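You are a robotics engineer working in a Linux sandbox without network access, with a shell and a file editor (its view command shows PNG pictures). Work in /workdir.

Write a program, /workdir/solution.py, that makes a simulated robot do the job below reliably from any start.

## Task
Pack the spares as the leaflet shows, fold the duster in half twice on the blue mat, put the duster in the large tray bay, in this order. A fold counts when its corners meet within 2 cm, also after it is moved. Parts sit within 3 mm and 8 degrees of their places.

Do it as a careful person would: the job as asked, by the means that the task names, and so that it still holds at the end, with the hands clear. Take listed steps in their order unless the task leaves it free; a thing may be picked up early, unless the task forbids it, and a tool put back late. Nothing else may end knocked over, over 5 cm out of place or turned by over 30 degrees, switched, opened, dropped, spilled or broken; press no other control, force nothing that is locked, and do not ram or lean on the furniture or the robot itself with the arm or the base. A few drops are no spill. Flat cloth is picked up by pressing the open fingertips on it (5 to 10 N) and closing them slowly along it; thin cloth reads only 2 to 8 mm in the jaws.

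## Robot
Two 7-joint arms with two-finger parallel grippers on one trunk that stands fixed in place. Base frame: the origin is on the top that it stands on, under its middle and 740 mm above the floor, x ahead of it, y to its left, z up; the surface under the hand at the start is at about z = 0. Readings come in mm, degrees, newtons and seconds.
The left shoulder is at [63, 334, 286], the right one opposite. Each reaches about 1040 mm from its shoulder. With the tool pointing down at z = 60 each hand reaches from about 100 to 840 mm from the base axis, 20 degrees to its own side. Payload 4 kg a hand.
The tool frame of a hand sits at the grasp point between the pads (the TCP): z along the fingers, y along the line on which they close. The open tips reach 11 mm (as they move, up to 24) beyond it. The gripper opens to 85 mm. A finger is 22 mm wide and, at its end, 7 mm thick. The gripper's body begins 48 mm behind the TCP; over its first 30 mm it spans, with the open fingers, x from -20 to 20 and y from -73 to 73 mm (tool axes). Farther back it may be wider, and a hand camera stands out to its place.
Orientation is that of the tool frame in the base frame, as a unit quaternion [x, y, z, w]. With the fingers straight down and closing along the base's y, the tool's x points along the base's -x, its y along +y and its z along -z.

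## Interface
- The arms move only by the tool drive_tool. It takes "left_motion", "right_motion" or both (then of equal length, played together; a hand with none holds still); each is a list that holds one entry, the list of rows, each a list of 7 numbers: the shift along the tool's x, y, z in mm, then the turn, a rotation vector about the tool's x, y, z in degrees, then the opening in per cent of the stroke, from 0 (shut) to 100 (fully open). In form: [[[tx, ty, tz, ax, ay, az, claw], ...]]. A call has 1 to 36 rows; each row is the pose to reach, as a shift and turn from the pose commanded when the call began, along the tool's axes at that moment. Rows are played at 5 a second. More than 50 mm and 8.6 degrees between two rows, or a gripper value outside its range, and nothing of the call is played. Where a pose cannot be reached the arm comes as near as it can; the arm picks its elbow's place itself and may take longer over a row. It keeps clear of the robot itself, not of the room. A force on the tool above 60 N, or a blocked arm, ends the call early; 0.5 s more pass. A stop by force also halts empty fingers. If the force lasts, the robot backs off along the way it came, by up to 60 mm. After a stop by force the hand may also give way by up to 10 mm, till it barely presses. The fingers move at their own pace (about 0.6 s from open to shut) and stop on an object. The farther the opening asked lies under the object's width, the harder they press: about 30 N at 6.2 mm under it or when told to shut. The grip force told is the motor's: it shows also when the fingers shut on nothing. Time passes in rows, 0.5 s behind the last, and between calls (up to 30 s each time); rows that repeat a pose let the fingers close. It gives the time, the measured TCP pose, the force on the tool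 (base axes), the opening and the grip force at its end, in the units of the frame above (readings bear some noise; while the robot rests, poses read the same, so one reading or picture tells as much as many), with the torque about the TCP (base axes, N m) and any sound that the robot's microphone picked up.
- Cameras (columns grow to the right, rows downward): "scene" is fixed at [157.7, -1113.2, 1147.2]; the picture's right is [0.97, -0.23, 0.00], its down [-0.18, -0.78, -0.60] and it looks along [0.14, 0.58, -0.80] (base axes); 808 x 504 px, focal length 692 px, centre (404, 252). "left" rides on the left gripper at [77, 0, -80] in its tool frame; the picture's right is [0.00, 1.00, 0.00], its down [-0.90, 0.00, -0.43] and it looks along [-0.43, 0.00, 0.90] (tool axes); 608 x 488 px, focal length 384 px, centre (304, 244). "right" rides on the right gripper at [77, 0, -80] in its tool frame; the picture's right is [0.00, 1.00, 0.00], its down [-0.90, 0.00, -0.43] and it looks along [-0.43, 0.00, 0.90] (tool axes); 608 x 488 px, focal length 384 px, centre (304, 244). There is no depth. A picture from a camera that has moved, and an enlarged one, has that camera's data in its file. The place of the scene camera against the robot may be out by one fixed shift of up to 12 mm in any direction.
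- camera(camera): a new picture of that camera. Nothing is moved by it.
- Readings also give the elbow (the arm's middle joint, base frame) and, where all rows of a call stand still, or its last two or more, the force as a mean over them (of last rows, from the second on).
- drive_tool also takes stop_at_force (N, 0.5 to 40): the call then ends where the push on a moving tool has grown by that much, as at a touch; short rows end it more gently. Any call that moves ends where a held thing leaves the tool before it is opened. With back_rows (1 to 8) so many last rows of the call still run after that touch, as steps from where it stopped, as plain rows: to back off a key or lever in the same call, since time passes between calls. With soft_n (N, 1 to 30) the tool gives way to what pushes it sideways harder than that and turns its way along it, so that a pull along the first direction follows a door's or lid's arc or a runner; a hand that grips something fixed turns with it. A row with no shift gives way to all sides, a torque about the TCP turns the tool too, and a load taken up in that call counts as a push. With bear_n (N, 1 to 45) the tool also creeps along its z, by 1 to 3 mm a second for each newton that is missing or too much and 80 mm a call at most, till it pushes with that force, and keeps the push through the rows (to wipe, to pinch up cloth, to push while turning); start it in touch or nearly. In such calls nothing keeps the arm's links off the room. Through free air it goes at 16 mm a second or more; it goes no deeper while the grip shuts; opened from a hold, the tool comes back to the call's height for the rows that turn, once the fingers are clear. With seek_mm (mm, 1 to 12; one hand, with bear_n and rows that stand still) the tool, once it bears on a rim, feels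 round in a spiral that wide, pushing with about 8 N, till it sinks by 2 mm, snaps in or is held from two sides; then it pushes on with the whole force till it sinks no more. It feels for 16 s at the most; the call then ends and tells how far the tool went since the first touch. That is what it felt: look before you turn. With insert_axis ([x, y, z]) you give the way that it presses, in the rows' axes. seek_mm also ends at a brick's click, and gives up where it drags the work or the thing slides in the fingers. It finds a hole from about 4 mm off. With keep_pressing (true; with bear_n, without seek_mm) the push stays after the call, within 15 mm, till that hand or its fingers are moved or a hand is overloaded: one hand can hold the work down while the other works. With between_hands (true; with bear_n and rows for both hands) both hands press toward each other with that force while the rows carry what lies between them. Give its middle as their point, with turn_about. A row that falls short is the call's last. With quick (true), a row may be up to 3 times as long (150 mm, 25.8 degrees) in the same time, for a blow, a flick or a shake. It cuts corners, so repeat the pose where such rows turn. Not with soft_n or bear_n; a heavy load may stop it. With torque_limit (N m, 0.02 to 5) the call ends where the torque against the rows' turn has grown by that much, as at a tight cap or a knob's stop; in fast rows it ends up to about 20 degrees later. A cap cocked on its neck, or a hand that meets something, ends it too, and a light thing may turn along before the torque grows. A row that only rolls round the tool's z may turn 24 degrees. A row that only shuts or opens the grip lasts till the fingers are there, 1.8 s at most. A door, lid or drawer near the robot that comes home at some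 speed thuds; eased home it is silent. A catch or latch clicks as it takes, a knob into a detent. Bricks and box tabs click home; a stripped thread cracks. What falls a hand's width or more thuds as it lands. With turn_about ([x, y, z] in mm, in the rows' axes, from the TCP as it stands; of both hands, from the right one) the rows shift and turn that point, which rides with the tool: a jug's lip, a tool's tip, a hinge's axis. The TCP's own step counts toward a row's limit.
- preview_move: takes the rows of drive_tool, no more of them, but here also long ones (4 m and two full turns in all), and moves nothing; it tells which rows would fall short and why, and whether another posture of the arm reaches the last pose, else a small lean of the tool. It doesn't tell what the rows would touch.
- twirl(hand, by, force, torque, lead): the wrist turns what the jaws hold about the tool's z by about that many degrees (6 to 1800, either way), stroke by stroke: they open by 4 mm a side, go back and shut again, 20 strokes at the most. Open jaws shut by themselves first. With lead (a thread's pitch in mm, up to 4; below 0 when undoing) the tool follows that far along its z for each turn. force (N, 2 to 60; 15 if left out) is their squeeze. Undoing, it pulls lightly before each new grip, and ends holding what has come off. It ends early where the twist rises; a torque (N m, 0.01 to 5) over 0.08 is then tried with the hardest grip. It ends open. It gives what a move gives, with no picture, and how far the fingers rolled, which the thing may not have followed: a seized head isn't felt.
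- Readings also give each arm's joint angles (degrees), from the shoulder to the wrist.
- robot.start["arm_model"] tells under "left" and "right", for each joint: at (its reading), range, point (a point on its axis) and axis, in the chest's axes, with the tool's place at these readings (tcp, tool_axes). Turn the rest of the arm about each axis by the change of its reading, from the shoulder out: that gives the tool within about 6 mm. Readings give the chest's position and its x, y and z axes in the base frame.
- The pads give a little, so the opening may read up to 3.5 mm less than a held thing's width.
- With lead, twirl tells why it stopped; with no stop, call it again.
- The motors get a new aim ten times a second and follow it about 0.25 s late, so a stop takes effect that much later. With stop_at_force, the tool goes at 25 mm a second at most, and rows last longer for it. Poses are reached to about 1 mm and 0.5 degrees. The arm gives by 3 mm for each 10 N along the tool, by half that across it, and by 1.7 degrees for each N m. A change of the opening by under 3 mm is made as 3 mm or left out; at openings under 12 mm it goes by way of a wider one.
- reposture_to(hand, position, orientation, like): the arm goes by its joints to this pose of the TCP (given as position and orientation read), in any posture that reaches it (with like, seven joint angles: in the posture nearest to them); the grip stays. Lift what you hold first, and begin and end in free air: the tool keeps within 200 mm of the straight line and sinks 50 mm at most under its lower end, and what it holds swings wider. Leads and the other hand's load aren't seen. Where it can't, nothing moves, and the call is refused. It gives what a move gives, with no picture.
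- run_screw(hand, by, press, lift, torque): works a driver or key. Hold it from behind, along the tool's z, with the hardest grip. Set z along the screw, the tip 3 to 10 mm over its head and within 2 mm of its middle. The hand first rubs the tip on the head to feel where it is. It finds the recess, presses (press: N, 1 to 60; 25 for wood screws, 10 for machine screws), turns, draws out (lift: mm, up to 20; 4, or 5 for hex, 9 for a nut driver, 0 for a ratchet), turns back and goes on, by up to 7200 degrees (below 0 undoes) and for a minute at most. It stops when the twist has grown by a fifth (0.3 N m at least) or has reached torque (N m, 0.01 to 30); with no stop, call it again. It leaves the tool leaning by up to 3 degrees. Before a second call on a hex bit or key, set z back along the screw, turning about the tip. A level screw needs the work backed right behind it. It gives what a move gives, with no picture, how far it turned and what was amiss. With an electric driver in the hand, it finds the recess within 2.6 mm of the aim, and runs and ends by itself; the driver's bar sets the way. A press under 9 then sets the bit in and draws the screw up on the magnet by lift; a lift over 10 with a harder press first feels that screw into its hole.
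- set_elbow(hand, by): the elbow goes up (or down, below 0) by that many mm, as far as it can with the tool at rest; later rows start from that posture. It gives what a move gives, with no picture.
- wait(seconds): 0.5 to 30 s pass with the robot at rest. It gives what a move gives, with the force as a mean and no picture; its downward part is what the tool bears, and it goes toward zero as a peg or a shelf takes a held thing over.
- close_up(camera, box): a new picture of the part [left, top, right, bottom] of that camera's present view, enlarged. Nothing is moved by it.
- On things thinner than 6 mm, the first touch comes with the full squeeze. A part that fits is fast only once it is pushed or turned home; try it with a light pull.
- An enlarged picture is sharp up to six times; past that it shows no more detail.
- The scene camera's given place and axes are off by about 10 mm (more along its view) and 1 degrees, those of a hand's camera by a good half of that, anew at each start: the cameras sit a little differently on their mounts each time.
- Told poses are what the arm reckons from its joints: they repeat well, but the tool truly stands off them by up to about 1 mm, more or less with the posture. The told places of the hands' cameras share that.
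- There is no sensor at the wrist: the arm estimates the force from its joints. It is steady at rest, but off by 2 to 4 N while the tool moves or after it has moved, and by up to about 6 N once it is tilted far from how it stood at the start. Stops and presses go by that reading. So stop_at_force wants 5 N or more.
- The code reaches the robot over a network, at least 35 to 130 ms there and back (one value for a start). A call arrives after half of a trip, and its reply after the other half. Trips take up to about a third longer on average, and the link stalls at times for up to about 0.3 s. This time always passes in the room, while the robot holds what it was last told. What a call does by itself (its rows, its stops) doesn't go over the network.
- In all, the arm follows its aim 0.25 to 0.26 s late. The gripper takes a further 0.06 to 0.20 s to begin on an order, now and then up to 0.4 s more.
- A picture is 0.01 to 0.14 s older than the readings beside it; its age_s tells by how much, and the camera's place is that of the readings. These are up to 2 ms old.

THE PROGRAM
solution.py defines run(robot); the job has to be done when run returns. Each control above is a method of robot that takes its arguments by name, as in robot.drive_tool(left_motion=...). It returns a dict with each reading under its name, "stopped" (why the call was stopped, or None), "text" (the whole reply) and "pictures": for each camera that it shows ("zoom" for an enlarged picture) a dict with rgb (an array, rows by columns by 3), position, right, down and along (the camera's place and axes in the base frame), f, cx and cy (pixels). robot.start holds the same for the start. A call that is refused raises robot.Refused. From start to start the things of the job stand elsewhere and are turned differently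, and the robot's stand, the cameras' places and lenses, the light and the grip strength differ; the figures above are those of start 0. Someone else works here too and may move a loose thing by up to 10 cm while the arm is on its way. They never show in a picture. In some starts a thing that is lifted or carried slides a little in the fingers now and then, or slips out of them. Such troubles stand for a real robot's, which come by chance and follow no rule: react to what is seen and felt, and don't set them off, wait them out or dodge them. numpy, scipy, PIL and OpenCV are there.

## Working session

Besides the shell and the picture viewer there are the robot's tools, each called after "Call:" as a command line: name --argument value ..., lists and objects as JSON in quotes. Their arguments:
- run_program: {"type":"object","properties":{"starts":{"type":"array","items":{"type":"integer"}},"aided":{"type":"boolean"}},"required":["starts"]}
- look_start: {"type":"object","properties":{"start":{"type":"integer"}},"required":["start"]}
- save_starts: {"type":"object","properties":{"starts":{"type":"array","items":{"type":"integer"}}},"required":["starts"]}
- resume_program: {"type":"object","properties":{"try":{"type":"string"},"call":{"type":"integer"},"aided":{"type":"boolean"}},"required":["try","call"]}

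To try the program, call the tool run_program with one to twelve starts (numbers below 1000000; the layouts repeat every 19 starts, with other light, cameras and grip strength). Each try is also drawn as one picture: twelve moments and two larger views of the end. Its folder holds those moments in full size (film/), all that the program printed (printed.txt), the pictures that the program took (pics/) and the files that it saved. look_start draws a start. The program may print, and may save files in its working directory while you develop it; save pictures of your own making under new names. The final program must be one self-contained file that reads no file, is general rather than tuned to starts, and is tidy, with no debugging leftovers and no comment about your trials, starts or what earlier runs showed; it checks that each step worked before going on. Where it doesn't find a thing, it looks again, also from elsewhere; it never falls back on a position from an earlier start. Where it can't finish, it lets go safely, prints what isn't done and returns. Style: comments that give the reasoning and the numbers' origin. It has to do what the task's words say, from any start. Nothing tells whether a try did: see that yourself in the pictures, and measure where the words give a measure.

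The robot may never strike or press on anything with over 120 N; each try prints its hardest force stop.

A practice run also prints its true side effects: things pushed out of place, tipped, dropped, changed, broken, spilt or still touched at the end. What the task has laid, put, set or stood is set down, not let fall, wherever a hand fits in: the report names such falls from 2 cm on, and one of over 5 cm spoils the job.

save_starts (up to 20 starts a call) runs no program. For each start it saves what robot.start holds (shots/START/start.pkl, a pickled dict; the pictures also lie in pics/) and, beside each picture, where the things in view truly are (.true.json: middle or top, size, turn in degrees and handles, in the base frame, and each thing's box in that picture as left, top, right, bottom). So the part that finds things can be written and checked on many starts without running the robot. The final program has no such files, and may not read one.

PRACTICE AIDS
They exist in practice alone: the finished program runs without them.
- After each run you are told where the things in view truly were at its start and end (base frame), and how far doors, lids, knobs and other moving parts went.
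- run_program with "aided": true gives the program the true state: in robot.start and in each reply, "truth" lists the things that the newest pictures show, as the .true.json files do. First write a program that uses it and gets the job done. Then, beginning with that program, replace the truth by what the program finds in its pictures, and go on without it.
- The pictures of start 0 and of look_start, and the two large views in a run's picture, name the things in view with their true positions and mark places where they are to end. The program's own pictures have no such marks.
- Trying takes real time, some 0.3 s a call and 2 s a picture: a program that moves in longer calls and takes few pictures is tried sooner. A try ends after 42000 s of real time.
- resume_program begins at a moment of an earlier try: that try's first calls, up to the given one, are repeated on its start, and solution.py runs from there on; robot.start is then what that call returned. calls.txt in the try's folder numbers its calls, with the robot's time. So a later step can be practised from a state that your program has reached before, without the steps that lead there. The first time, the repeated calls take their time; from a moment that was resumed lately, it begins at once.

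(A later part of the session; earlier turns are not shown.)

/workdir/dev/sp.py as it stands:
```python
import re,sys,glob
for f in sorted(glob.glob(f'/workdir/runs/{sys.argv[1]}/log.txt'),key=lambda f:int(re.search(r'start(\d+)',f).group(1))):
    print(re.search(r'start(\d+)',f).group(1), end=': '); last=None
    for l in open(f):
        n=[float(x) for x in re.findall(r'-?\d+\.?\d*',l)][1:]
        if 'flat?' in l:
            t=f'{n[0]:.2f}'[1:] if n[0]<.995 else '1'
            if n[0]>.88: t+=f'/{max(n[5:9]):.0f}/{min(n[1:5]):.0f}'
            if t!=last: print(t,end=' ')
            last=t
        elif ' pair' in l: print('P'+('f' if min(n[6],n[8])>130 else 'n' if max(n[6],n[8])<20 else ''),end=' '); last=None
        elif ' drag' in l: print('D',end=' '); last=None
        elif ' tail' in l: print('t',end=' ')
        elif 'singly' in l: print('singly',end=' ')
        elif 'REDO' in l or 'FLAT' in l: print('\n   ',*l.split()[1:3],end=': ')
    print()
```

```bash
cd /workdir && ls dev dev/src && wc -l dev/src/*.py && python3 dev/sp.py '186_*' | head -100
```

```text
dev:
__pycache__
base.py
batch.py
build.sh
cl.py
droptest.py
dv.py
ears.py
ex.py
ex2.py
ex3.py
ex4.py
ex5.py
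ex6.py
ex7.py
ex8.py
f.sh
lays.py
lg.sh
main.py
mc.py
mont.py
ov.py
r.sh
replay.py
shots.py
sp.py
src
src_16a
src_ctx11
src_ctx12
src_ctx13
src_ctx14
src_ctx15
src_ctx9
st.py
t.sh
tiles.py
v0.py
x2.py

dev/src:
a_head.py
b_see.py
c_move.py
d_bench.py
e_pack.py
f_outline.py
g_fold.py
z_run.py
   118 dev/src/a_head.py
   312 dev/src/b_see.py
   180 dev/src/c_move.py
   108 dev/src/d_bench.py
   406 dev/src/e_pack.py
   153 dev/src/f_outline.py
   663 dev/src/g_fold.py
    49 dev/src/z_run.py
  1989 total
28: .23 D t .44 P .73 P .99/13/254 .99/9/255 Pn singly .39 P .42 D t .48 D t .40 P .89/14/237 .91/12/237 .89/9/239 P 
29: .23 D t .62 P .97/26/261 .96/33/259 .95/47/262 P .96/33/254 .97/28/253 .97/26/253 .98/24/254 .98/23/254 Pf .99/24/261 Pn .98/10/262 .99/8/262 
    FLAT 432: 
    REDO 539: .45 P .50 P .47 D t .62 P .95/20/258 .98/25/264 .99/28/264 1/24/266 
30: .21 D t .28 D t .45 P .94/11/257 .95/3/255 .95/3/254 Pf .97/11/260 .97/6/260 
    FLAT 359: 
    REDO 405: .44 P .54 P .99/15/260 1/10/267 .93/17/244 Pf .98/13/260 1/14/263 1/10/268 P .95/13/260 .98/17/265 .98/7/256 Pf .97/17/262 .98/9/261 .85 P .97/15/255 .98/9/252 1/6/268 
    FLAT 896: 
    REDO 1023: 
31: .23 D t .44 P 1/11/267 1/6/268 
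    FLAT 212: 
    REDO 308: .48 P .44 P .88 Pf .97/11/257 .99/9/263 
    FLAT 485: 
    REDO 510: 
32: .22 D t .46 D .50 P .95/15/256 .96/9/256 .97/8/258 Pf 1/8/269 
    FLAT 278: 
    REDO 386: .47 P .51 P .45 D t .29 P .29 Pf .77 Pn 1/11/265 1/11/266 1/8/263 
    FLAT 720: 
    REDO 852: 
33: .23 D t .40 Pf .46 P .75 P .95/11/247 .96/6/248 Pn singly .29 D t .44 P .96/12/263 .96/10/263 .96/8/264 
    FLAT 525: 
    REDO 659: .49 Pf .50 Pf .88 P singly .30 D t .36 Pf .52 P .90/9/237 .85 P singly .29 D t .44 P 
34: .23 D t .43 P .79 Pf .85 P .99/10/258 .99/8/257 1/5/264 
    FLAT 314: 
    REDO 423: .44 P .52 P singly .44 D t singly t .46 P .64 P .99/19/268 1/14/269 1/5/270 
    FLAT 823: 
    REDO 851: 
35: .22 D t .46 P .99/7/260 
    FLAT 185: 
    REDO 286: .45 P .51 P .38 D t .43 D t .48 P .75 P .75 Pf .81 Pn .94/19/248 .88 .98/15/264 .99/8/263 
    FLAT 818: 
    REDO 925: 
36: .22 D t .45 P .92/9/234 .92/10/233 .93/4/238 Pn .97/10/259 .98/7/260 
    FLAT 268: 
    REDO 418: .51 P .56 P singly .43 D t .47 P .51 Pn .94/13/250 .95/12/250 .97/10/259 .98/10/259 
    FLAT 827: 
    REDO 855: 
38: .23 D t .46 P 1/4/262 
    FLAT 178: 
    REDO 276: .47 P .52 P .45 D t .45 P .84 Pn .96/39/259 .96/39/260 .98/6/258 1/13/254 1/7/255 Pf 1/10/270 1/5/270 
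    FLAT 661: 
    REDO 749: 
41: .22 D t .32 P .45 D .48 P singly t .79 P .97/14/249 1/4/269 
    FLAT 330: 
    REDO 358: 1/6/268 
    FLAT 362: 
    REDO 389: 
43: .22 D t .37 P .41 P singly t .44 D t .44 P .97/11/265 .97/8/265 
    FLAT 396: 
    REDO 521: .48 P .51 P .45 D t .44 D t .44 Pf .55 P .99/11/262 .99/6/263 
    FLAT 927: 
    REDO 1050: 
```

```bash
cd /workdir && cat dev/src/g_fold.py | head -420
```

```text
# --------------------------------------------------------------------------- the duster

CLOTH_TOP = MAT_TOP + 2.0
# Mat coordinates that leave room for both hands between the trunk, the right arm's foot, the leaflet and the tray.
RIGHT_HEM, NEAR_HEM, FAR_HEM, OPEN_HEM = 160.0, -65.0, 205.0, 180.0
LAYER = 0.85    # thickness of the cloth under a pressing finger
PINCH = 45.0    # opening from which flat cloth is gathered
INSET = 18.0    # from a corner to the middle of the fingers that hold it
OTHER = {"left": "right", "right": "left"}
ABREAST, WIDEST = 195.0, 285.0   # least and greatest distance of the hands side by side


class Folder:
    """Spreads the duster, folds it and lays it in the bay."""

    def __init__(self, bench):
        self.bench, self.arms, self.mat = bench, bench.arms, bench.mat
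        self.yaw = self.mat.yaw + 180   # jaws across the line between the hands, cameras toward the tray
        self.sure = []                  # places known to be the cloth's own corners
        self.used = []                  # places where it was last held
        self.drawn = None               # the way that it was last drawn over the mat

    # ---- looking

    def view_of(self, hand, place, height):
        """The outline from right above `place`. The camera is tipped so that it shows above the fingers."""
        pose = Pose.looking(at_height(place, 0) - self.mat.u * height * np.tan(np.radians(13)),
                            height / np.cos(np.radians(13)), self.yaw, 13)
        return Outline(self.bench.look(hand, pose), CLOTH_TOP)

    def survey(self, place=None):
        """The whole outline, wherever the duster has got to."""
        mat = self.mat
        place = mat(0, 70) if place is None else place
        self.bench.park("right")
        for hand, place in (("left", place), ("left", mat(-120, 120)), ("right", mat(300, 0)), ("left", mat(20, 250))):
            if hand == "right":
                self.bench.park("left")
            outline = self.view_of(hand, place, 540)
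            if outline.area and not outline.whole and np.hypot(*(outline.middle - place)[:2]) > 40:
                outline = self.view_of(hand, outline.middle, 560)
            if outline.area:
                return outline
            self.bench.park(hand)
        raise Trouble("the duster was not found")

    # ---- taking hold

    def reach(self, hand, tips, yaw, gap=0.0, way=None):
        """The pose with the fingertips at `tips`, leaning toward `way` as much as the arm needs. By
        default that is along the fingers' width, so that both of them touch."""
        if way is None:
            way = heading(yaw) * np.sign(heading(yaw) @ (SHOULDER[hand] - tips))
        pose = Pose.of_tips(tips, yaw, 0 * UP, gap)
        for _ in range(3):
            pose = Pose.of_tips(tips, yaw, Pose(pose.place, yaw).eased(hand, way).lean, gap)
        return pose

    def strain(self, hand, grip):
        """How awkward a grip is, from 0 on; infinite if the hand would be too near the tray's walls or the leaflet."""
        (u, v), in_tray = self.mat.local(grip.place), self.bench.tray.local(grip.place)
        lean = np.linalg.norm(grip.lean)
        clear = u < 188 and v < (220 if u > -20 else 300) or hand == "right" and np.all(abs(in_tray - BAY_CENTRE) < (72, 58))
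        if not clear or lean > 36 or np.hypot(*grip.place[:2]) < 80:
            return np.inf
        return lean / 100 + max(abs(grip.yaw - 110) - 60, 0) / 200

    def corner_grip(self, hand, outline, corner, toward, inset=INSET):
        """Jaws across the hem that runs from this corner toward the other hand, the outer finger off the cloth."""
        hem = unit(sum(corner.edges)) if corner.angle < 60 else max(corner.edges, key=lambda edge: edge @ toward)
        hem = hem if hem @ toward > 0.7 else toward
        frame = Frame(corner.place, bearing(hem))
        along, across = frame.local(outline.points).T
        under = across[(abs(along - inset) < 8) & (abs(across) < 45)]
        side = np.sign(frame.v @ (outline.middle - corner.place))
        # 6 mm inside the hem; a tip that is narrower than the jaws is taken by its middle.
        if len(under) == 0:
            offset = 0.0
        elif np.ptp(under) > 6 and (abs(along - inset)[abs(across) < 45] < 2).sum() > 5 and np.ptp(under) < 34:
            offset = (under.max() + under.min()) / 2
        else:
            offset = side * (np.percentile(side * under, 15) + 6)
        yaw = bearing(hem if hand == "left" else -hem) + 180
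        return self.reach(hand, frame(inset, offset, CLOTH_TOP), 135 + wrap(yaw - 135), PINCH)

    def holding(self, *hands):
        return all(self.arms.width(hand) > 1.0 for hand in hands)   # empty jaws read 0

    def pinch(self, grips):
        """Press the open fingertips on the cloth and shut them slowly."""
        arms = self.arms
        if not arms.go(**{hand: grip.shifted(85 * UP) for hand, grip in grips.items()}):
            return False
        arms.go(15.0, **{hand: grip.shifted(18 * UP) for hand, grip in grips.items()})
        for hand in grips:
            for _ in range(2):
                if arms.force(hand)[2] < 3.5:
                    arms.touch(hand, arms.aim[hand].place[2] - grips[hand].place[2] + 9)
        for _ in range(3):   # cloth that slides from under a finger ends the call, as if it had been dropped
            wide = max(arms.width(hand) for hand in grips)
            if wide < 13 or arms.play({hand: [arms.aim[hand].but(gap=gap) for gap in closing(wide)] for hand in grips}, bear_n=7):
                break
        log("  pinched", *[(h[0], round(arms.measured(h).place[2]), arms.width(h)) for h in grips])
        return self.holding(*grips)

    def let_go(self, *hands, gap=36.0):
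        self.arms.jaws(3, **{hand: gap for hand in hands})
        self.arms.lift(130, *hands, step=15.0)

    def ready(self):
        """Poses from which the hands can get to any grips side by side."""
        return {"left": Pose(self.mat(-80, 100, 220), self.yaw), "right": Pose(self.mat(160, 100, 220), self.yaw)}

    def abreast(self, us, path):
        """Poses that take the fingertips of the hands, each at its u, along a path of (v, z)."""
        return {hand: [self.reach(hand, self.mat(u, v, z), self.yaw, way=-self.mat.v) for v, z in path] for hand, u in us.items()}

    def track(self, us, path, step=20.0):
        return self.arms.go(step, -self.mat.v, **self.abreast(us, path))

    def raising(self, grips, us, z):
        """Poses from two grips up to the height z over the mat's middle. The hands swing round each
        other, since on straight lines they could come too close."""
        starts = {hand: grip.shifted(60 * UP).but(gap=0.0) for hand, grip in grips.items()}
        ends = self.abreast(us, [(100, z)])
        rows = {hand: [starts[hand]] for hand in HANDS}
        for t in (0.25, 0.5, 0.75, 1.0):
            left, right = (starts[hand].toward(ends[hand][0], t) for hand in HANDS)
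            line = right.place - left.place
            apart = unit(line) * max(us["right"] - us["left"] - np.linalg.norm(line), 0) / 2
            rows["left"].append(left.shifted(-apart).eased("left"))
            rows["right"].append(right.shifted(apart).eased("right"))
        return rows

    @staticmethod
    def stations(grips, beyond):
        """The hands' u that keep their distance, with `beyond` mm of cloth outside the right one."""
        span = min(np.hypot(*(grips["right"].place - grips["left"].place)[:2]), WIDEST)
        return {"left": RIGHT_HEM - beyond - span, "right": RIGHT_HEM - beyond}

    # ---- spreading

    def rate(self, corner):
        def among(places):
            return any(np.hypot(*(corner.place - p)[:2]) < 35 for p in places)
        return corner.clean + 0.2 * (corner.angle < 100) + 0.4 * among(self.sure) - 0.3 * among(self.used)

    def best_pair(self, outline):
        """The two places most likely to be the ends of one hem, and the grips for them; None if there are none."""
        plans, longest = [], DUSTER + 30 if outline.area > 0.6 * DUSTER ** 2 else np.inf   # opposite corners would halve it
        for left, right in outline.pairs():
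            span = np.linalg.norm(right.place - left.place)
            toward = unit(right.place - left.place)
            # The arms can cross only a little. Two doubled corners would just keep the folds between them.
            if ABREAST + 2 * INSET < span < longest and toward[1] < 0.5 and max(left.clean, right.clean) > 0.55:
                # A grip creases the corner beside it. Once the duster is open, they are taken as far off as there is room for.
                inset = min((span - ABREAST) / 2, 2 * INSET if outline.area > 0.85 * DUSTER ** 2 else INSET)
                grips = {"left": self.corner_grip("left", outline, left, toward, inset),
                         "right": self.corner_grip("right", outline, right, -toward, inset)}
                merit = self.rate(left) + self.rate(right) - sum(self.strain(*g) for g in grips.items())
                merit += (span < DUSTER + 15) * (0.3 + 0.5 * outline.straight(left.place, right.place))
                if outline.area > 0.85 * DUSTER ** 2:   # from the far side it is laid out best, with the fingers plumb
                    merit += 0.4 * (min(self.mat.local(c.place)[1] for c in (left, right)) > 130)
                plans.append((merit, (left, right), grips, inset + right.short))
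        for merit, pair, grips, overhang in sorted((p for p in plans if p[0] > -np.inf), key=lambda plan: -plan[0])[:8]:
            up = self.raising(grips, self.stations(grips, overhang), 290)
            if self.arms.can({hand: [self.ready()[hand], grip.shifted(85 * UP), grip] + up[hand] for hand, grip in grips.items()}):
                log(" pair", merit, *[c.clean for c in pair], *[c.short for c in pair], *[self.mat.local(g.place) for g in grips.values()],
                    *[round(g.yaw) for g in grips.values()], np.linalg.norm(grips["right"].lean))
                return pair, grips, overhang
            log(" cannot", merit, *[self.mat.local(g.place) for g in grips.values()])
        return None

    def lay_out(self, beyond, onward, stretch):
        """Hang the duster from both hands and lay it out toward the far (1) or near (-1) side of the mat."""
        mat, arms = self.mat, self.arms
        us = self.stations(arms.aim, beyond)
        arms.go(25.0, **self.raising(arms.aim, us, 290))
        if not self.holding(*HANDS):
            return self.go_on_singly()
        room = us["left"] - (us["right"] - WIDEST)
        if stretch and room > 15:
            # A stop at 5 N comes some 15 mm after the cloth is taut, as the arms give.
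            arms.go(5.0, left=arms.aim["left"].shifted(-room * mat.u), stop_at_force=5)
            us["left"] = min(us["left"], mat.local(arms.aim["left"].place)[0] + 15)
            log("  taut", us["right"] - us["left"], arms.now["stopped"] and "stop", arms.force("left") @ mat.u)
        first, last = (NEAR_HEM - 22, FAR_HEM - 15) if onward > 0 else (FAR_HEM + 5, NEAR_HEM + 8)
        # Some 245 mm hang below the fingers. The hands go a little farther than that, so that it ends up taut.
        for path, step in (([(first, 290), (first, 262)], 25.0), ([(last - 70 * onward, 70), (last, 12)], 15.0)):
            if not self.holding(*HANDS) or not self.track(us, path, step):
                return self.go_on_singly()
        log("  held", arms.width("left"), arms.width("right"))
        self.let_go(*HANDS)
        self.used = [mat(us["left"] - INSET, last + 15 * onward), mat(RIGHT_HEM, last + 15 * onward)]
        self.drawn = onward * mat.v

    def go_on_singly(self):
        """One of two hands has lost the duster: the other still has to lay it down."""
        hand = max(HANDS, key=self.arms.width)
        log("  singly", hand, self.arms.width(hand))
        self.let_go(OTHER[hand])
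        self.bench.park(OTHER[hand])
        if self.holding(hand):
            self.trail(hand)
        self.let_go(hand)

    def hang_out(self, outline, pair, grips, overhang):
        left, right = (corner.place for corner in pair)
        # It leaves the jaws cleanly only if it trails on the side where it lay when they took it. That matters
        # when these are surely its corners; if not, it is laid outward, where its next ones are best reached.
        beyond = np.cross(right - left, outline.middle - left)[2] > 0
        onward = -1 if beyond and min(self.rate(c) for c in pair) > P["natural"] else 1
        self.arms.go(**self.ready())
        self.sure, self.used = [], [left, right]
        if self.pinch(grips):
            self.lay_out(overhang, onward, stretch=not outline.straight(left, right))
        else:
            self.let_go(*HANDS)

    def drag_out(self, outline):
        """Begin afresh: hang the duster from one hand, by its top layer."""
        plans = []
        for corner in outline.corners():
            inward = unit(sum(corner.edges))
            for hand in HANDS:
                for depth in (40, 70):
                    grip = self.reach(hand, corner.place + depth * inward, 135 + wrap(bearing(inward) - 45, 180), PINCH)
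                    plans.append((self.rate(corner) - self.strain(hand, grip) - (hand == "right") - depth / 30, hand, grip, corner))
        for merit, hand, grip, corner in sorted(plans, key=lambda plan: -plan[0]):
            self.bench.park(OTHER[hand])
            if merit > -np.inf and self.arms.can({hand: [grip.shifted(85 * UP), grip]}):
                log(" drag", hand, self.mat.local(grip.place), grip.yaw)
                self.sure, self.used = [], [corner.place]
                if not (self.pinch({hand: grip}) and self.trail(hand)):
                    self.let_go(hand)
                return
        raise Trouble("the duster lies where it can't be picked up")

    def trail(self, hand):
        """Draw the hanging duster out along the mat. What trails farthest is a corner. Hung from that
        as well, it shows the next corners. True if it has been let go."""
        mat, arms = self.mat, self.arms
        start, end = (mat(130, 60, 365), mat(-140, 180, 40)) if hand == "left" else (mat(-90, 130, 400), mat(150, 110, 40))
        arms.lift(250 if hand == "left" else 400, hand, step=25.0)
        for place, step in ((start, 25.0), (end, 20.0)):
            if self.holding(hand):
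                arms.go(step, **{hand: Pose(place, self.yaw)})
        self.used, self.drawn = [], unit(at_height(end - start, 0))
        if hand == "right" or not self.holding(hand):
            return False
        outline = self.view_tail()
        tail = min(outline.corners() if outline.area else [], key=lambda c: c.place @ self.drawn, default=None)
        if tail is None:
            return False
        grip = self.corner_grip("right", outline, tail, unit(at_height(end - tail.place, 0)))
        log(" tail", mat.local(grip.place), grip.yaw, np.linalg.norm(grip.lean))
        if np.hypot(*(grip.place - end)[:2]) < ABREAST - 20 or self.strain("right", grip) == np.inf or not arms.can(
                {"right": [grip.shifted(85 * UP), grip]}):
            return False
        if not self.pinch({"right": grip}):
            self.let_go("right")
            return False
        self.lay_out(INSET, 1, stretch=True)
        self.sure = self.used[1:]
        return True

    def view_tail(self):
        return Outline(self.bench.look("right", Pose.looking(self.mat(20, 100), 420, self.yaw, 20)), CLOTH_TOP)

    def lies_flat(self, outline, limit):
        """Its corners and how short of each the cloth is, if it lies open and nothing is amiss by `limit`."""
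        quad = outline.quad(self.mat.yaw)
        short, bulge = outline.misfit(quad)
        log(" flat?", outline.area / DUSTER ** 2, lengths(quad), short, bulge, once=1)
        if outline.whole and outline.area > 0.88 * DUSTER ** 2 and max(*short, bulge - 12, *abs(lengths(quad) - DUSTER - 1) - 3) < limit:
            return quad, short
        return None, short

    def straighten(self, outline):
        """Of a duster that lies open but for its corners: get those out, be they folded over or tucked under."""
        for mend, least in ((self.sweep_out, 15), (self.roll_out, 8), (self.untuck, 9), (self.roll_out, 9)):
            quad, short = self.lies_flat(outline, 45)
            if quad is None:
                break
            faults = [(quad[k], outward(quad, k), short[k]) for k in np.flatnonzero(short >= least)]
            if mend == self.untuck and self.drawn is not None:   # the hem that was held may be tucked under as a whole
                for k, j in ((k, j) for k in np.flatnonzero(short < least) for j in (k ^ 1, 3 - k)):
                    way, lack = unit(quad[k] - quad[j]), DUSTER + 1 - np.linalg.norm(quad[k] - quad[j])
                    if way @ self.drawn > 0.8 and 11 < lack < 30:
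                        faults.append((quad[k] + 20 * unit(quad[j ^ 2] - quad[k]), way, max(lack, 14)))
            for fault in faults:
                mend(*fault, 1)
            outline = self.survey(quad.mean(axis=0)) if faults else outline
        return outline

    def part_tails(self, outline):
        """Doubled over, it trails two corners, one on the other, just where a finger has to press. Draw the
        upper one back; or, if that turns out to be the longer one, farther out. Gives the new outline."""
        tail = outline.farthest(-self.drawn)
        inward = unit(at_height(outline.middle - tail, 0))
        self.draw(tail + 68 * inward, 45 * inward, 2)
        outline = self.survey()
        if ((shorter := outline.farthest(-self.drawn)) - tail) @ inward > 12:
            self.draw(shorter + 35 * inward, -75 * inward, 2)
            outline = self.survey()
        return outline

    def spread(self):
        """Lay the duster out again and again, each time by its best corners, until it lies flat. Gives its corners."""
        best, stale, self.used, self.drawn = 0.0, 0, [], None
        for rounds in range(ROUNDS):
            outline = self.straighten(self.survey())
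            if (quad := self.lies_flat(outline, 8 + rounds / 2)[0]) is not None:   # a curl that stays is put up with in the end
                return quad
            open_part = outline.area / DUSTER ** 2
            if self.drawn is not None:   # what trails farthest lies farthest from the hands, and of a square that is a corner
                outline = self.part_tails(outline) if 0.33 < open_part < 0.6 else outline
                self.sure, self.drawn = self.sure + [outline.farthest(-self.drawn)], None
            best, stale = (open_part, 0) if open_part > min(best + 0.08, 0.8) else (best, stale + 1)
            if stale < 2 and (plan := self.best_pair(outline)) is not None:
                self.hang_out(outline, *plan)
            else:
                self.drag_out(outline)
                best, stale = 0.0, 0
        raise Trouble("the duster could not be spread flat")

    # ---- smoothing

    def pressing(self, hand, place, yaw, layers, height):
        """The pose of the shut fingers at this height over where they would press that many layers flat."""
        in_tray = np.all(abs(self.bench.tray.local(place)) < TRAY_HALF)
        floor = TRAY_FLOOR if in_tray else MAT_TOP * (abs(self.mat.local(place)).max() < MAT_HALF + 6)
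        lean = np.linalg.norm(self.reach(hand, at_height(place, floor), yaw, way=-self.mat.v).lean)
        touch = floor + LAYER * layers + 7 * np.sin(np.radians(lean))   # leaning, they touch with an edge
        return self.reach(hand, at_height(place, touch + height), yaw, way=-self.mat.v)

    def work(self, way, poses, step, *yaws):
        """With whichever hand can, and its jaws along `way` if it can: go through poses(hand, yaw), the first
        and last of which are in free air."""
        square = sorted((y for y in bearing(way) + (-90, 90, 270, 450) if -25 < y < 295), key=lambda y: abs(y - 130))
        for hand in HANDS:
            for yaw in (*square, *yaws):
                rows = poses(hand, yaw)
                if self.strain(hand, rows[len(rows) // 2]) == np.inf:
                    continue
                self.bench.park(OTHER[hand])
                above = rows[0].shifted(45 * UP)
                if self.arms.can({hand: [above, rows[2], rows[-2]]}):
                    self.arms.go(**{hand: [above, rows[0]]})
                    self.arms.go(step, -self.mat.v, **{hand: rows[1:]})
                    self.arms.lift(90, hand, step=45.0)
                    return
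        log("  no stroke")

    def stroke(self, origin, way, layers, path, step):
        """Take the shut fingers of either hand along a path of (distance from `origin` along `way`, height).
        The arm gives 3 mm at 10 N, so that a height of -1 presses lightly and one of -3 firmly."""
        path = (path[0][0], 25), *path, (path[-1][0], 25)
        self.work(way, lambda hand, yaw: [self.pressing(hand, origin + d * way, yaw, layers, z) for d, z in path], step, self.yaw)

    def roll_out(self, corner, way, short, layers):
        """Pat toward a corner in low hops. The hops lift a dog-ear over, and the pats take out its crease.
        A plain stroke would not do: the cloth clings to the fingers and pleats ahead of them."""
        reach = max(2 * short + 15, 37)
        stops, hop = np.linspace(-reach, -4, int(reach / 12) + 1, retstep=True)
        path = [(d + ahead, z) for d in stops for ahead, z in ((0, 6), (0, 2), (0, -3), (0, -3), (0, 2.5), (hop / 2, 6))]
        self.stroke(corner, way, layers, path[:-1], 8.0)
        log("  rolled", short, snap=1)

    def pat(self, start, end, count, layers):
        """Press straight down at so many places from `start` to `end`."""
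        stops = np.linspace(0, np.linalg.norm(end - start), count)
        self.stroke(start, unit(end - start), layers, [(d, z) for d in stops for z in (25, 8, -3, -3, 25)][1:-1], 20.0)
        log("  patted", snap=1)

    def smooth(self, pin, way, layers, above):
        """Hold the cloth down at `pin` with one finger and spread the other along `way`, that far `above` it.
        5 mm above, it rolls out a hem that lies curled back; lower, it irons a fold."""
        def pose(yaw, gap, z):   # the hand leans so that only the first finger presses
            lean = np.arcsin(above / (gap + 7))
            tips = at_height(pin, MAT_TOP + LAYER * layers + z) + (gap / 2 + 7) * (np.cos(lean) * way + np.sin(lean) * UP)
            return Pose.of_tips(tips, yaw, np.degrees(lean) * way, gap)
        path = [(14, 25), (14, 4), *((gap, -2) for gap in np.linspace(14, STROKE, 13)), (STROKE, -2), (STROKE, 25)]
        self.work(way, lambda hand, yaw: [pose(yaw, *step) for step in path], 11.0)
        log("  smoothed", snap=1)

    def sweep_out(self, corner, way, short, layers):
        """Roll out a large curl, which would rather push the whole duster along than open."""
        self.smooth(corner - max(2 * short + 30, 92) * way, way, layers, 5.0)

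    def untuck(self, corner, way, short, layers):
        """Press on a corner that is tucked under and draw it inward: its tip clings to what is below and comes
        out behind the fingers. Then step back onto the tip and draw it out to its place."""
        on, off = -0.9 * short - 7, -2.9 * short - 11
        self.stroke(corner, way, layers, [(on, 2), (on, -1), (on, -1), (off, -1), (off, -1), (off, 5), (off + short, 5),
                                          (off + short, -2), (off + short, -2), (-7, -1), (-7, -3), (-7, -3)], 4.0)
        log("  untucked", short, snap=1)

    def draw(self, start, way, layers):
        """Move the top layer by one finger. The others stay, as the mat holds better than cloth on cloth."""
        by = np.linalg.norm(way)
        self.stroke(start, way / by, layers, [(0, 8), (0, 2), (0, -1), (0, -1), (by, -1), (by, -1)], 8.0)

    def corner(self, hand, quad, k):
        """A close look at the right (0) or left (1) open corner of a stack: where the top layer's corner
        is, and the one that shows farthest from it."""
        frame = Frame(quad[k], bearing(outward(quad, k)) - 45)
        view = self.bench.look(hand, Pose.looking(frame(-50, -20) if k else frame(-38, -38), 230, self.yaw + 45 + 45 * k, 19))
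        top, other = (frame(*p) for p in layers_at(view, frame))
        log("  corner", k, self.mat.local(quad[k]), self.mat.local(top), self.mat.local(other), snap=view)
        return top, other

    # ---- folding

    def fold_once(self, quad):
        """Hang it by its far hem, lay its lower half down from the far side, and bring the held hem over to
        the other one. Gives the right and left corners of the lower half, or None."""
        mat, arms = self.mat, self.arms
```

```bash
cd /workdir && sed -n 420,670p dev/src/g_fold.py; cat dev/src/z_run.py
```

```text
        mat, arms = self.mat, self.arms
        along = unit(quad[0] - quad[1])
        inward, yaw = np.cross(along, UP), 135 + wrap(bearing(along) + 45)
        grips = {hand: self.reach(hand, corner + P["inset"] * way + P["flap"] * inward, yaw, PINCH)
                 for hand, corner, way in (("left", quad[1], along), ("right", quad[0], -along))}
        arms.go(**self.ready())
        if not self.pinch(grips):
            return self.let_go(*HANDS)
        us = self.stations(arms.aim, P["inset"] + 12)
        drop = DUSTER - P["flap"] - PINCH / 2   # what hangs below the fingertips
        arms.go(20.0, **self.raising(arms.aim, us, drop + 35))
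        self.track(us, [(200, drop + 30)])
        self.track(us, [(197, drop - 2), (150, drop - 13), (85, drop - 42), (20, drop - 92), (P["back"], drop - 130), (75, drop - 130)], 12.0)
        sides = {"right": 1, "left": -1}
        due = np.array([mat(us[hand] + P["inset"] * side, OPEN_HEM, CLOTH_TOP) for hand, side in sides.items()])
        outlines = [Outline(self.bench.look(hand), CLOTH_TOP) for hand in sides]
        under, found = due, self.holding(*HANDS) and all(outline.area for outline in outlines)
        if found:
            under, short = map(np.array, zip(*(outline.corner_by(place, side * mat.u, mat.v) for outline, place, side in zip(outlines, due, (1, -1)))))
            log("  lower", *mat.local(under), short, snap=1)
            found = abs(mat.local(under) - mat.local(due)).max() < 35
        (right, far_right), (left, far_left) = mat.local(under if found else due)
        shift, hems = (right + left - sum(us.values())) / 2, {"right": far_right, "left": far_left}

        def poses(path):
            return {hand: [self.reach(hand, mat(us[hand] + shift + P["taut"] * side, hems[hand] - P["flap"] - P["short"] - PINCH / 2 + ahead + max(gap, 4) / 2, z),
                                      self.yaw, gap) for ahead, z, gap in path] for hand, side in sides.items()}
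        floor = MAT_TOP + 2 * LAYER
        arms.go(10.0, **poses([(-15, 56, 0), (P["over"], 36, 0), (P["over"], 22, 0), (6, 10, 0), (0, floor + 2, 0), (0, floor - 1, 0)]))
        arms.play(poses([(0, floor - 1, gap) for gap in (14, 22, 30, 38, PINCH, PINCH)]))
        arms.lift(130, *HANDS, step=15.0)
        log("  laid", snap=1)
        return under if found else None

    def match_hems(self, under):
        """Pull the upper half's corners onto these of the lower one, and crease the fold so that they stay there."""
        along = unit(under[0] - under[1])
        inward = np.cross(along, UP)
        quad = np.array([*under, *(under[::-1] + DUSTER / 2 * inward)])
        P["pats"] and self.pat(quad[0] + P["flap"] * inward - 14 * along, quad[1] + P["flap"] * inward + 14 * along, 7, 2)
        for k in (0, 1):
            top = self.corner("left", quad, k)[0]
            if (miss := (top - quad[k]) @ inward) > 5:
                self.draw(quad[k] + (miss + 45) * inward + 20 * along * (2 * k - 1), -(miss - 2) * inward, 2)
                log("  drawn", miss, snap=1)
        for t in (0.93, 0.12, 0.68, 0.4):
            self.smooth(t * quad[3] + (1 - t) * quad[2] - 78 * inward, inward, 2, 1.5)

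    def take_edge(self, hand, edge, inward, yaw, layers, draw=0.0, depths=(61, 74), ease=0):
        """Take all layers at an edge, where a pinch would gather only the top one. One finger presses on them and
        draws the top layer inward by `draw`. Then the other comes down on the mat and shoves the edge up to the
        first. Gives how far from the edge they are held, or None."""
        arms, high = self.arms, LAYER * layers

        def pose(inner, gap, level, z):   # the hand rolls so that the outer finger is on that level
            tips = at_height(edge, MAT_TOP + (high + level) / 2 + z) + (inner - max(gap, 8) / 2) * inward
            return Pose.of_tips(tips, yaw, np.degrees((high - level) / (max(gap, 14) + 7)) * inward, gap)
        # The outer finger starts 10 mm off the edge, and is 20 thick at the height of the tray's rim.
        room = -TRAY_HALF[0] - self.bench.tray.local(edge)[0] - 34
        if room < 0:
            return None
        draw = min(draw, room)
        self.bench.park(OTHER[hand])
        for depth in depths:   # enough for the layers to arch up between the fingers
            wide = depth + 10
            down = [pose(depth - draw, wide, 5 * (draw > 0), z) for z in (60, 10, 3, -1, -1)]
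            shut = [pose(depth, gap, 0, -1.8) for gap in (wide, *closing(wide))]
            if not arms.can({hand: [down[0], down[-1], shut[-1]]}):
                log("  no take")
                return None
            arms.go(**{hand: down[0]})
            arms.go(8.0, **{hand: down[1:]})
            if draw > 0:
                arms.go(4.0, **{hand: [pose(depth, wide, 5, -1)] * 2})
            if ease:
                arms.play({hand: [p for p in shut if p.gap >= ease + 3] + [pose(depth, ease, 0, -1.8)] * 2}, bear_n=10)
                log("  arched", snap=1)
                arms.play({hand: [pose(depth - P["mix"] * (ease - max(gap, 8)), gap, 0, z) for gap, z in
                                  ((ease, 1), (ease, 3), (ease - 4, 4), ((ease + 9) / 2, 5), (13, 5), (0, 5), (0, 5), (0, 5))]})
            else:
                arms.play({hand: shut}, bear_n=10)
            arms.go(3.0, **{hand: [arms.aim[hand].but(gap=0.0).shifted(4 * UP)] * 5})
            log("  taken", depth, draw, arms.width(hand), snap=1)
            # The top layer alone, doubled, reads 2 mm. A kink that stands across the jaws keeps them from the inner layers.
            if 2.2 < arms.width(hand) < (P["jam"] if depth < depths[-1] else 99):
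                return depth
            arms.go(**{hand: [pose(depth, gap, 0, 0) for gap in (14, 25, 40, 55, wide)]})
            arms.lift(110, hand)
            draw = 0.0
        return None

    def fold_twice(self, outline, quad, shift):
        """Turn the right end over onto the left one like a page. The top layer's corners lie `shift` to the
        right of the bottom one's. False if it wasn't got hold of."""
        arms, share = self.arms, 0.63   # held nearer the open side, which would otherwise trail behind
        start, end = quad[:2] + (1 - share) * DUSTER / 2 * np.cross(unit(quad[0] - quad[1]), UP)
        along = unit(end - start)
        start, yaw = outline.edge(start, along), self.yaw - 90 + wrap(bearing(along) - self.yaw)
        if (depth := self.take_edge("left", start, along, yaw, 2, max(P["draw"] + share * shift, 0))) is None:
            return False
        held, hinge = arms.aim["left"].but(gap=0.0), at_height((start + end) / 2, 0)
        radius = (end - start) @ along / 2 - depth + P["radius"]
        # The fingers lean over with the page as far as the trunk lets them, so that the hem flops outward when they open.
        for lean in (35, 20, 5):
            arc = [Pose.of_tips(hinge - radius * np.cos(np.pi * t) * along + (8 + 10 * t + 0.8 * radius * np.sin(np.pi * t)) * UP,
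                                yaw, -lean * t * along, 0.0) for t in np.linspace(0, 1, 9)[2:]]
            out = arc[-1].but(lean=-lean / 2 * along, gap=24.0)
            away = [out.shifted(45 * along + 2 * UP), out.shifted(50 * along + 60 * UP)]
            if arms.can({"left": [arc[-1].but(gap=24.0), *away]}):
                break
        arms.go(8.0, left=[held.shifted(3 * along + 15 * UP), held.shifted(18 * along + 40 * UP)])
        arms.go(12.0, left=arc)
        arms.jaws(2, left=24.0)
        arms.go(6.0, left=away)
        log("  turned", lean, snap=1)
        for t in (0.62, 0.88):
            self.smooth(t * quad[1] + (1 - t) * quad[2] - (92 if depth < 70 else 118) * along, along, 4, 5.0)
        return True

    def measure(self, hand, place, height, length):
        """Outline and corners of the folded duster, the open right and left ones first; no corners unless it
        is half its width by this length."""
        self.bench.park(OTHER[hand])
        outline = self.view_of(hand, place, height)
        if not outline.area:
            return outline, None
        quad = outline.quad(self.mat.yaw)
        log(" measure", lengths(quad), *outline.misfit(quad), outline.whole, snap=1)
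        return outline, quad if np.all(abs(lengths(quad) - (length, DUSTER / 2 + 3) * 2) < P["slack"]) else None

    def apart(self, hand, place):
        """How far the corners of the twice folded duster are from meeting, as far as they show."""
        quad = self.measure(hand, place, 330, DUSTER / 2 + 3)[1]
        if quad is None:
            return np.inf
        top, other = self.corner(hand, quad, 1)
        self.sure = [top]
        log(" APART", hand, np.linalg.norm(top - other), np.linalg.norm((top - quad[1])[:2]), snap=1)
        return max(np.linalg.norm((top - p)[:2]) for p in (other, quad[1]))

    def match_page(self, quad):
        """The turned page is laid a little short, since it can be pulled but not pushed. Pull its corner onto the quad's."""
        along = unit(quad[1] - quad[0])
        for _ in range(2):
            top = self.corner("left", quad, 1)[0]
            miss = at_height(quad[1] + P["lead"] * along - top, 0)
            if np.linalg.norm(miss) < 7 or miss @ along < 0:
                break
            if miss @ along > 32:
                self.sweep_out(0.9 * quad[1] + 0.1 * quad[2], along, miss @ along / 2, 4)
            else:
                self.draw(top - 38 * outward(quad, 1), miss, 4)
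                log("  drawn", self.mat.local(miss + self.mat.centre), snap=1)

    def fold(self):
        """Spread it and fold it twice. Gives how far its corners are from meeting."""
        under = self.fold_once(self.spread())
        self.sure = []
        if under is None:
            return np.inf
        self.match_hems(under)
        along = unit(under[0] - under[1])
        for _ in range(3):
            outline, quad = self.measure("left", under.mean(axis=0) - DUSTER / 4 * self.mat.v, 500, DUSTER)
            if quad is None:
                break
            tops = np.array([self.corner("left", quad, k)[0] for k in (0, 1)])
            log(" HALF", *np.linalg.norm((tops - under)[:, :2], axis=1))
            if np.linalg.norm((tops - under)[:, :2], axis=1).max() > P["half"]:
                break
            quad[:2] = (tops + under) / 2
            if self.fold_twice(outline, quad, (tops - under)[0] @ along):
                self.match_page(quad)
                return self.apart("left", (quad[1] + quad[2]) / 2 + DUSTER / 4 * along)
        return np.inf

    # ---- putting away

    def stow(self):
        """Take it by the second fold, which leaves its corners untouched, and lay it in the bay.
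        False if it wasn't got hold of."""
        arms, tray, share = self.arms, self.bench.tray, P["share"]
        for _ in range(2):
            outline, quad = self.measure("left", self.mat(-45, 110), 330, DUSTER / 2 + 3)
            if quad is None:
                return False
            ahead = unit(quad[0] + quad[3] - quad[1] - quad[2])
            edge = outline.edge(share * quad[0] + (1 - share) * quad[3], -ahead)
            if depth := self.take_edge("right", edge, -ahead, 135 + wrap(bearing(ahead) - 45), 4, 0, (P['depth'],), P['ease']):
                break
        else:
            return False

        def pose(place, z, way, lean=20, gap=0.0):   # the fingers point back to the cloth that trails from them
            return Pose.of_tips(at_height(place, z), 135 + wrap(bearing(way) - 45), -lean * way, gap)
        start = edge - (depth - 4) * ahead
        if P["hang"]:
            arms.go(10.0, right=[pose(start + d * ahead, z, ahead, lean) for d, z, lean in ((2, 20, 12), (-8, 55, 20), (-8, 125, 20))])
            arms.go(20.0, right=pose(tray(-55, -64), 125, tray.u))
            log("  gate", arms.width("right"), snap=1)
            path = ((-52, 88, 20), (-25, 60, 20), (10, 32, 20), (45, 12, 15))
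        else:
            gate = tray(-175, -35)
            way = unit(at_height(gate - start - 25 * ahead, 0))
            arms.go(10.0, right=[pose(start + 3 * ahead, 18, ahead, 15), pose(start + 25 * ahead, 40, unit(ahead + way))])
            arms.go(15.0, right=[pose(start + 25 * ahead + 50 * way, 45, way), pose(gate - 30 * way, 50, way), pose(gate, 60, unit(way + tray.u))])
            log("  gate", arms.width("right"), snap=1)
            path = ((-110, 62, 20), (-50, 56, 20), (0, 32, 20), (45, 12, 15))
        arms.go(12.0, right=[pose(tray(u, -64), z, tray.u, lean) for u, z, lean in path])
        log("  landed", arms.width("right"), snap=1)
        arms.jaws(3, right=40.0)
        arms.lift(120, "right")
        log("  opened", snap=1)
        self.pat(tray(25, -64), tray(60, -64), 3, 6)
        return True

    def touch_up(self):
        """Carrying draws the top layer back. Pull it out again. Gives how far the corners are from meeting."""
        middle = self.bench.tray(*BAY_CENTRE)
        for _ in range(2):
            if (quad := self.measure("right", middle, 330, DUSTER / 2 + 3)[1]) is None:
                break
            top, other = self.corner("right", quad, 1)
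            if (other - top) @ outward(quad, 1) < 0 or np.linalg.norm(other - top) < 10:
                break
            self.draw(top - 38 * outward(quad, 1), 0.8 * (other - top), 5)
            log("  drawn", self.mat.local(other - top + self.mat.centre), snap=1)
        return self.apart("right", middle)

    def in_bay(self):
        """Whether all of it lies within the bay's walls."""
        tray = self.bench.tray
        outline = self.view_of("right", tray(*BAY_CENTRE), 330)
        return outline.area > 0 and np.all(abs(tray.local(outline.points) - BAY_CENTRE) < BAY_HALF)


def closing(wide):
    """Openings for a slow pinch. Under 12 mm each step would go by way of a wider one, so the last stretch is one step."""
    return [wide, wide, wide, *np.arange(wide - 4, 12.5, -4), 0, 0, 0]


ROUNDS = 14
LIMITS = (16, 25)
P = dict(pats=0, mix=0.5, lead=0, half=45, inset=32, taut=3, over=22, flap=40.5, back=-10, short=3, jam=9, natural=0.6, radius=7, draw=14, share=0.5, hang=0, slack=18, depth=61, ease=27)


# --------------------------------------------------------------------------- the job

def log(*words, show=False, snap=0, once=0):
    pass


def fold_and_stow(bench, packer):
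    """Begin again from the open duster until it lies in the bay with its corners together."""
    folder = Folder(bench)
    for limit in LIMITS:
        if folder.fold() < limit:
            if packer and not packer.sits(SPARES[-1]):
                packer.misplaced()   # finds the tray anew
            if folder.stow() and folder.in_bay() and folder.apart("right", bench.tray(*BAY_CENTRE)) < limit + 2:
                return
        log(" REDO", round(bench.arms.now["time_s"]))
    raise Trouble("the duster does not lie in the bay with its corners together")


def clear_hands(bench):
    """Set down whatever a hand still holds, and take both out of the way."""
    arms = bench.arms
    for hand in HANDS:
        if arms.width(hand) > 1.0 and arms.now[hand + "_grip_force"] > 6:
            arms.touch(hand, max(arms.aim[hand].place[2] - 30, 1), 6)
            arms.jaws(3, **{hand: min(arms.width(hand) + 20, STROKE)})
        arms.lift(HOVER, hand)
    for hand in HANDS:
        bench.park(hand)


def run(robot):
    bench = Bench(robot)
    packer = Packer(bench)
    undone = "the spares are not packed, and the duster is not folded or put away"
    try:
        bench.get_bearings()
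        packer.pack_all()
        undone = "the duster is not folded and put away"
        fold_and_stow(bench, packer)
        undone = "the spares are not all in place"
        if wrong := packer.misplaced():
            raise Trouble(f"the {wrong[0].name} has left its holder")
        print("Done: the spares are packed, and the folded duster lies in the bay.")
    except (Trouble, robot.Refused) as trouble:
        print(f"Not done: {undone} ({trouble}).")
    clear_hands(bench)
```

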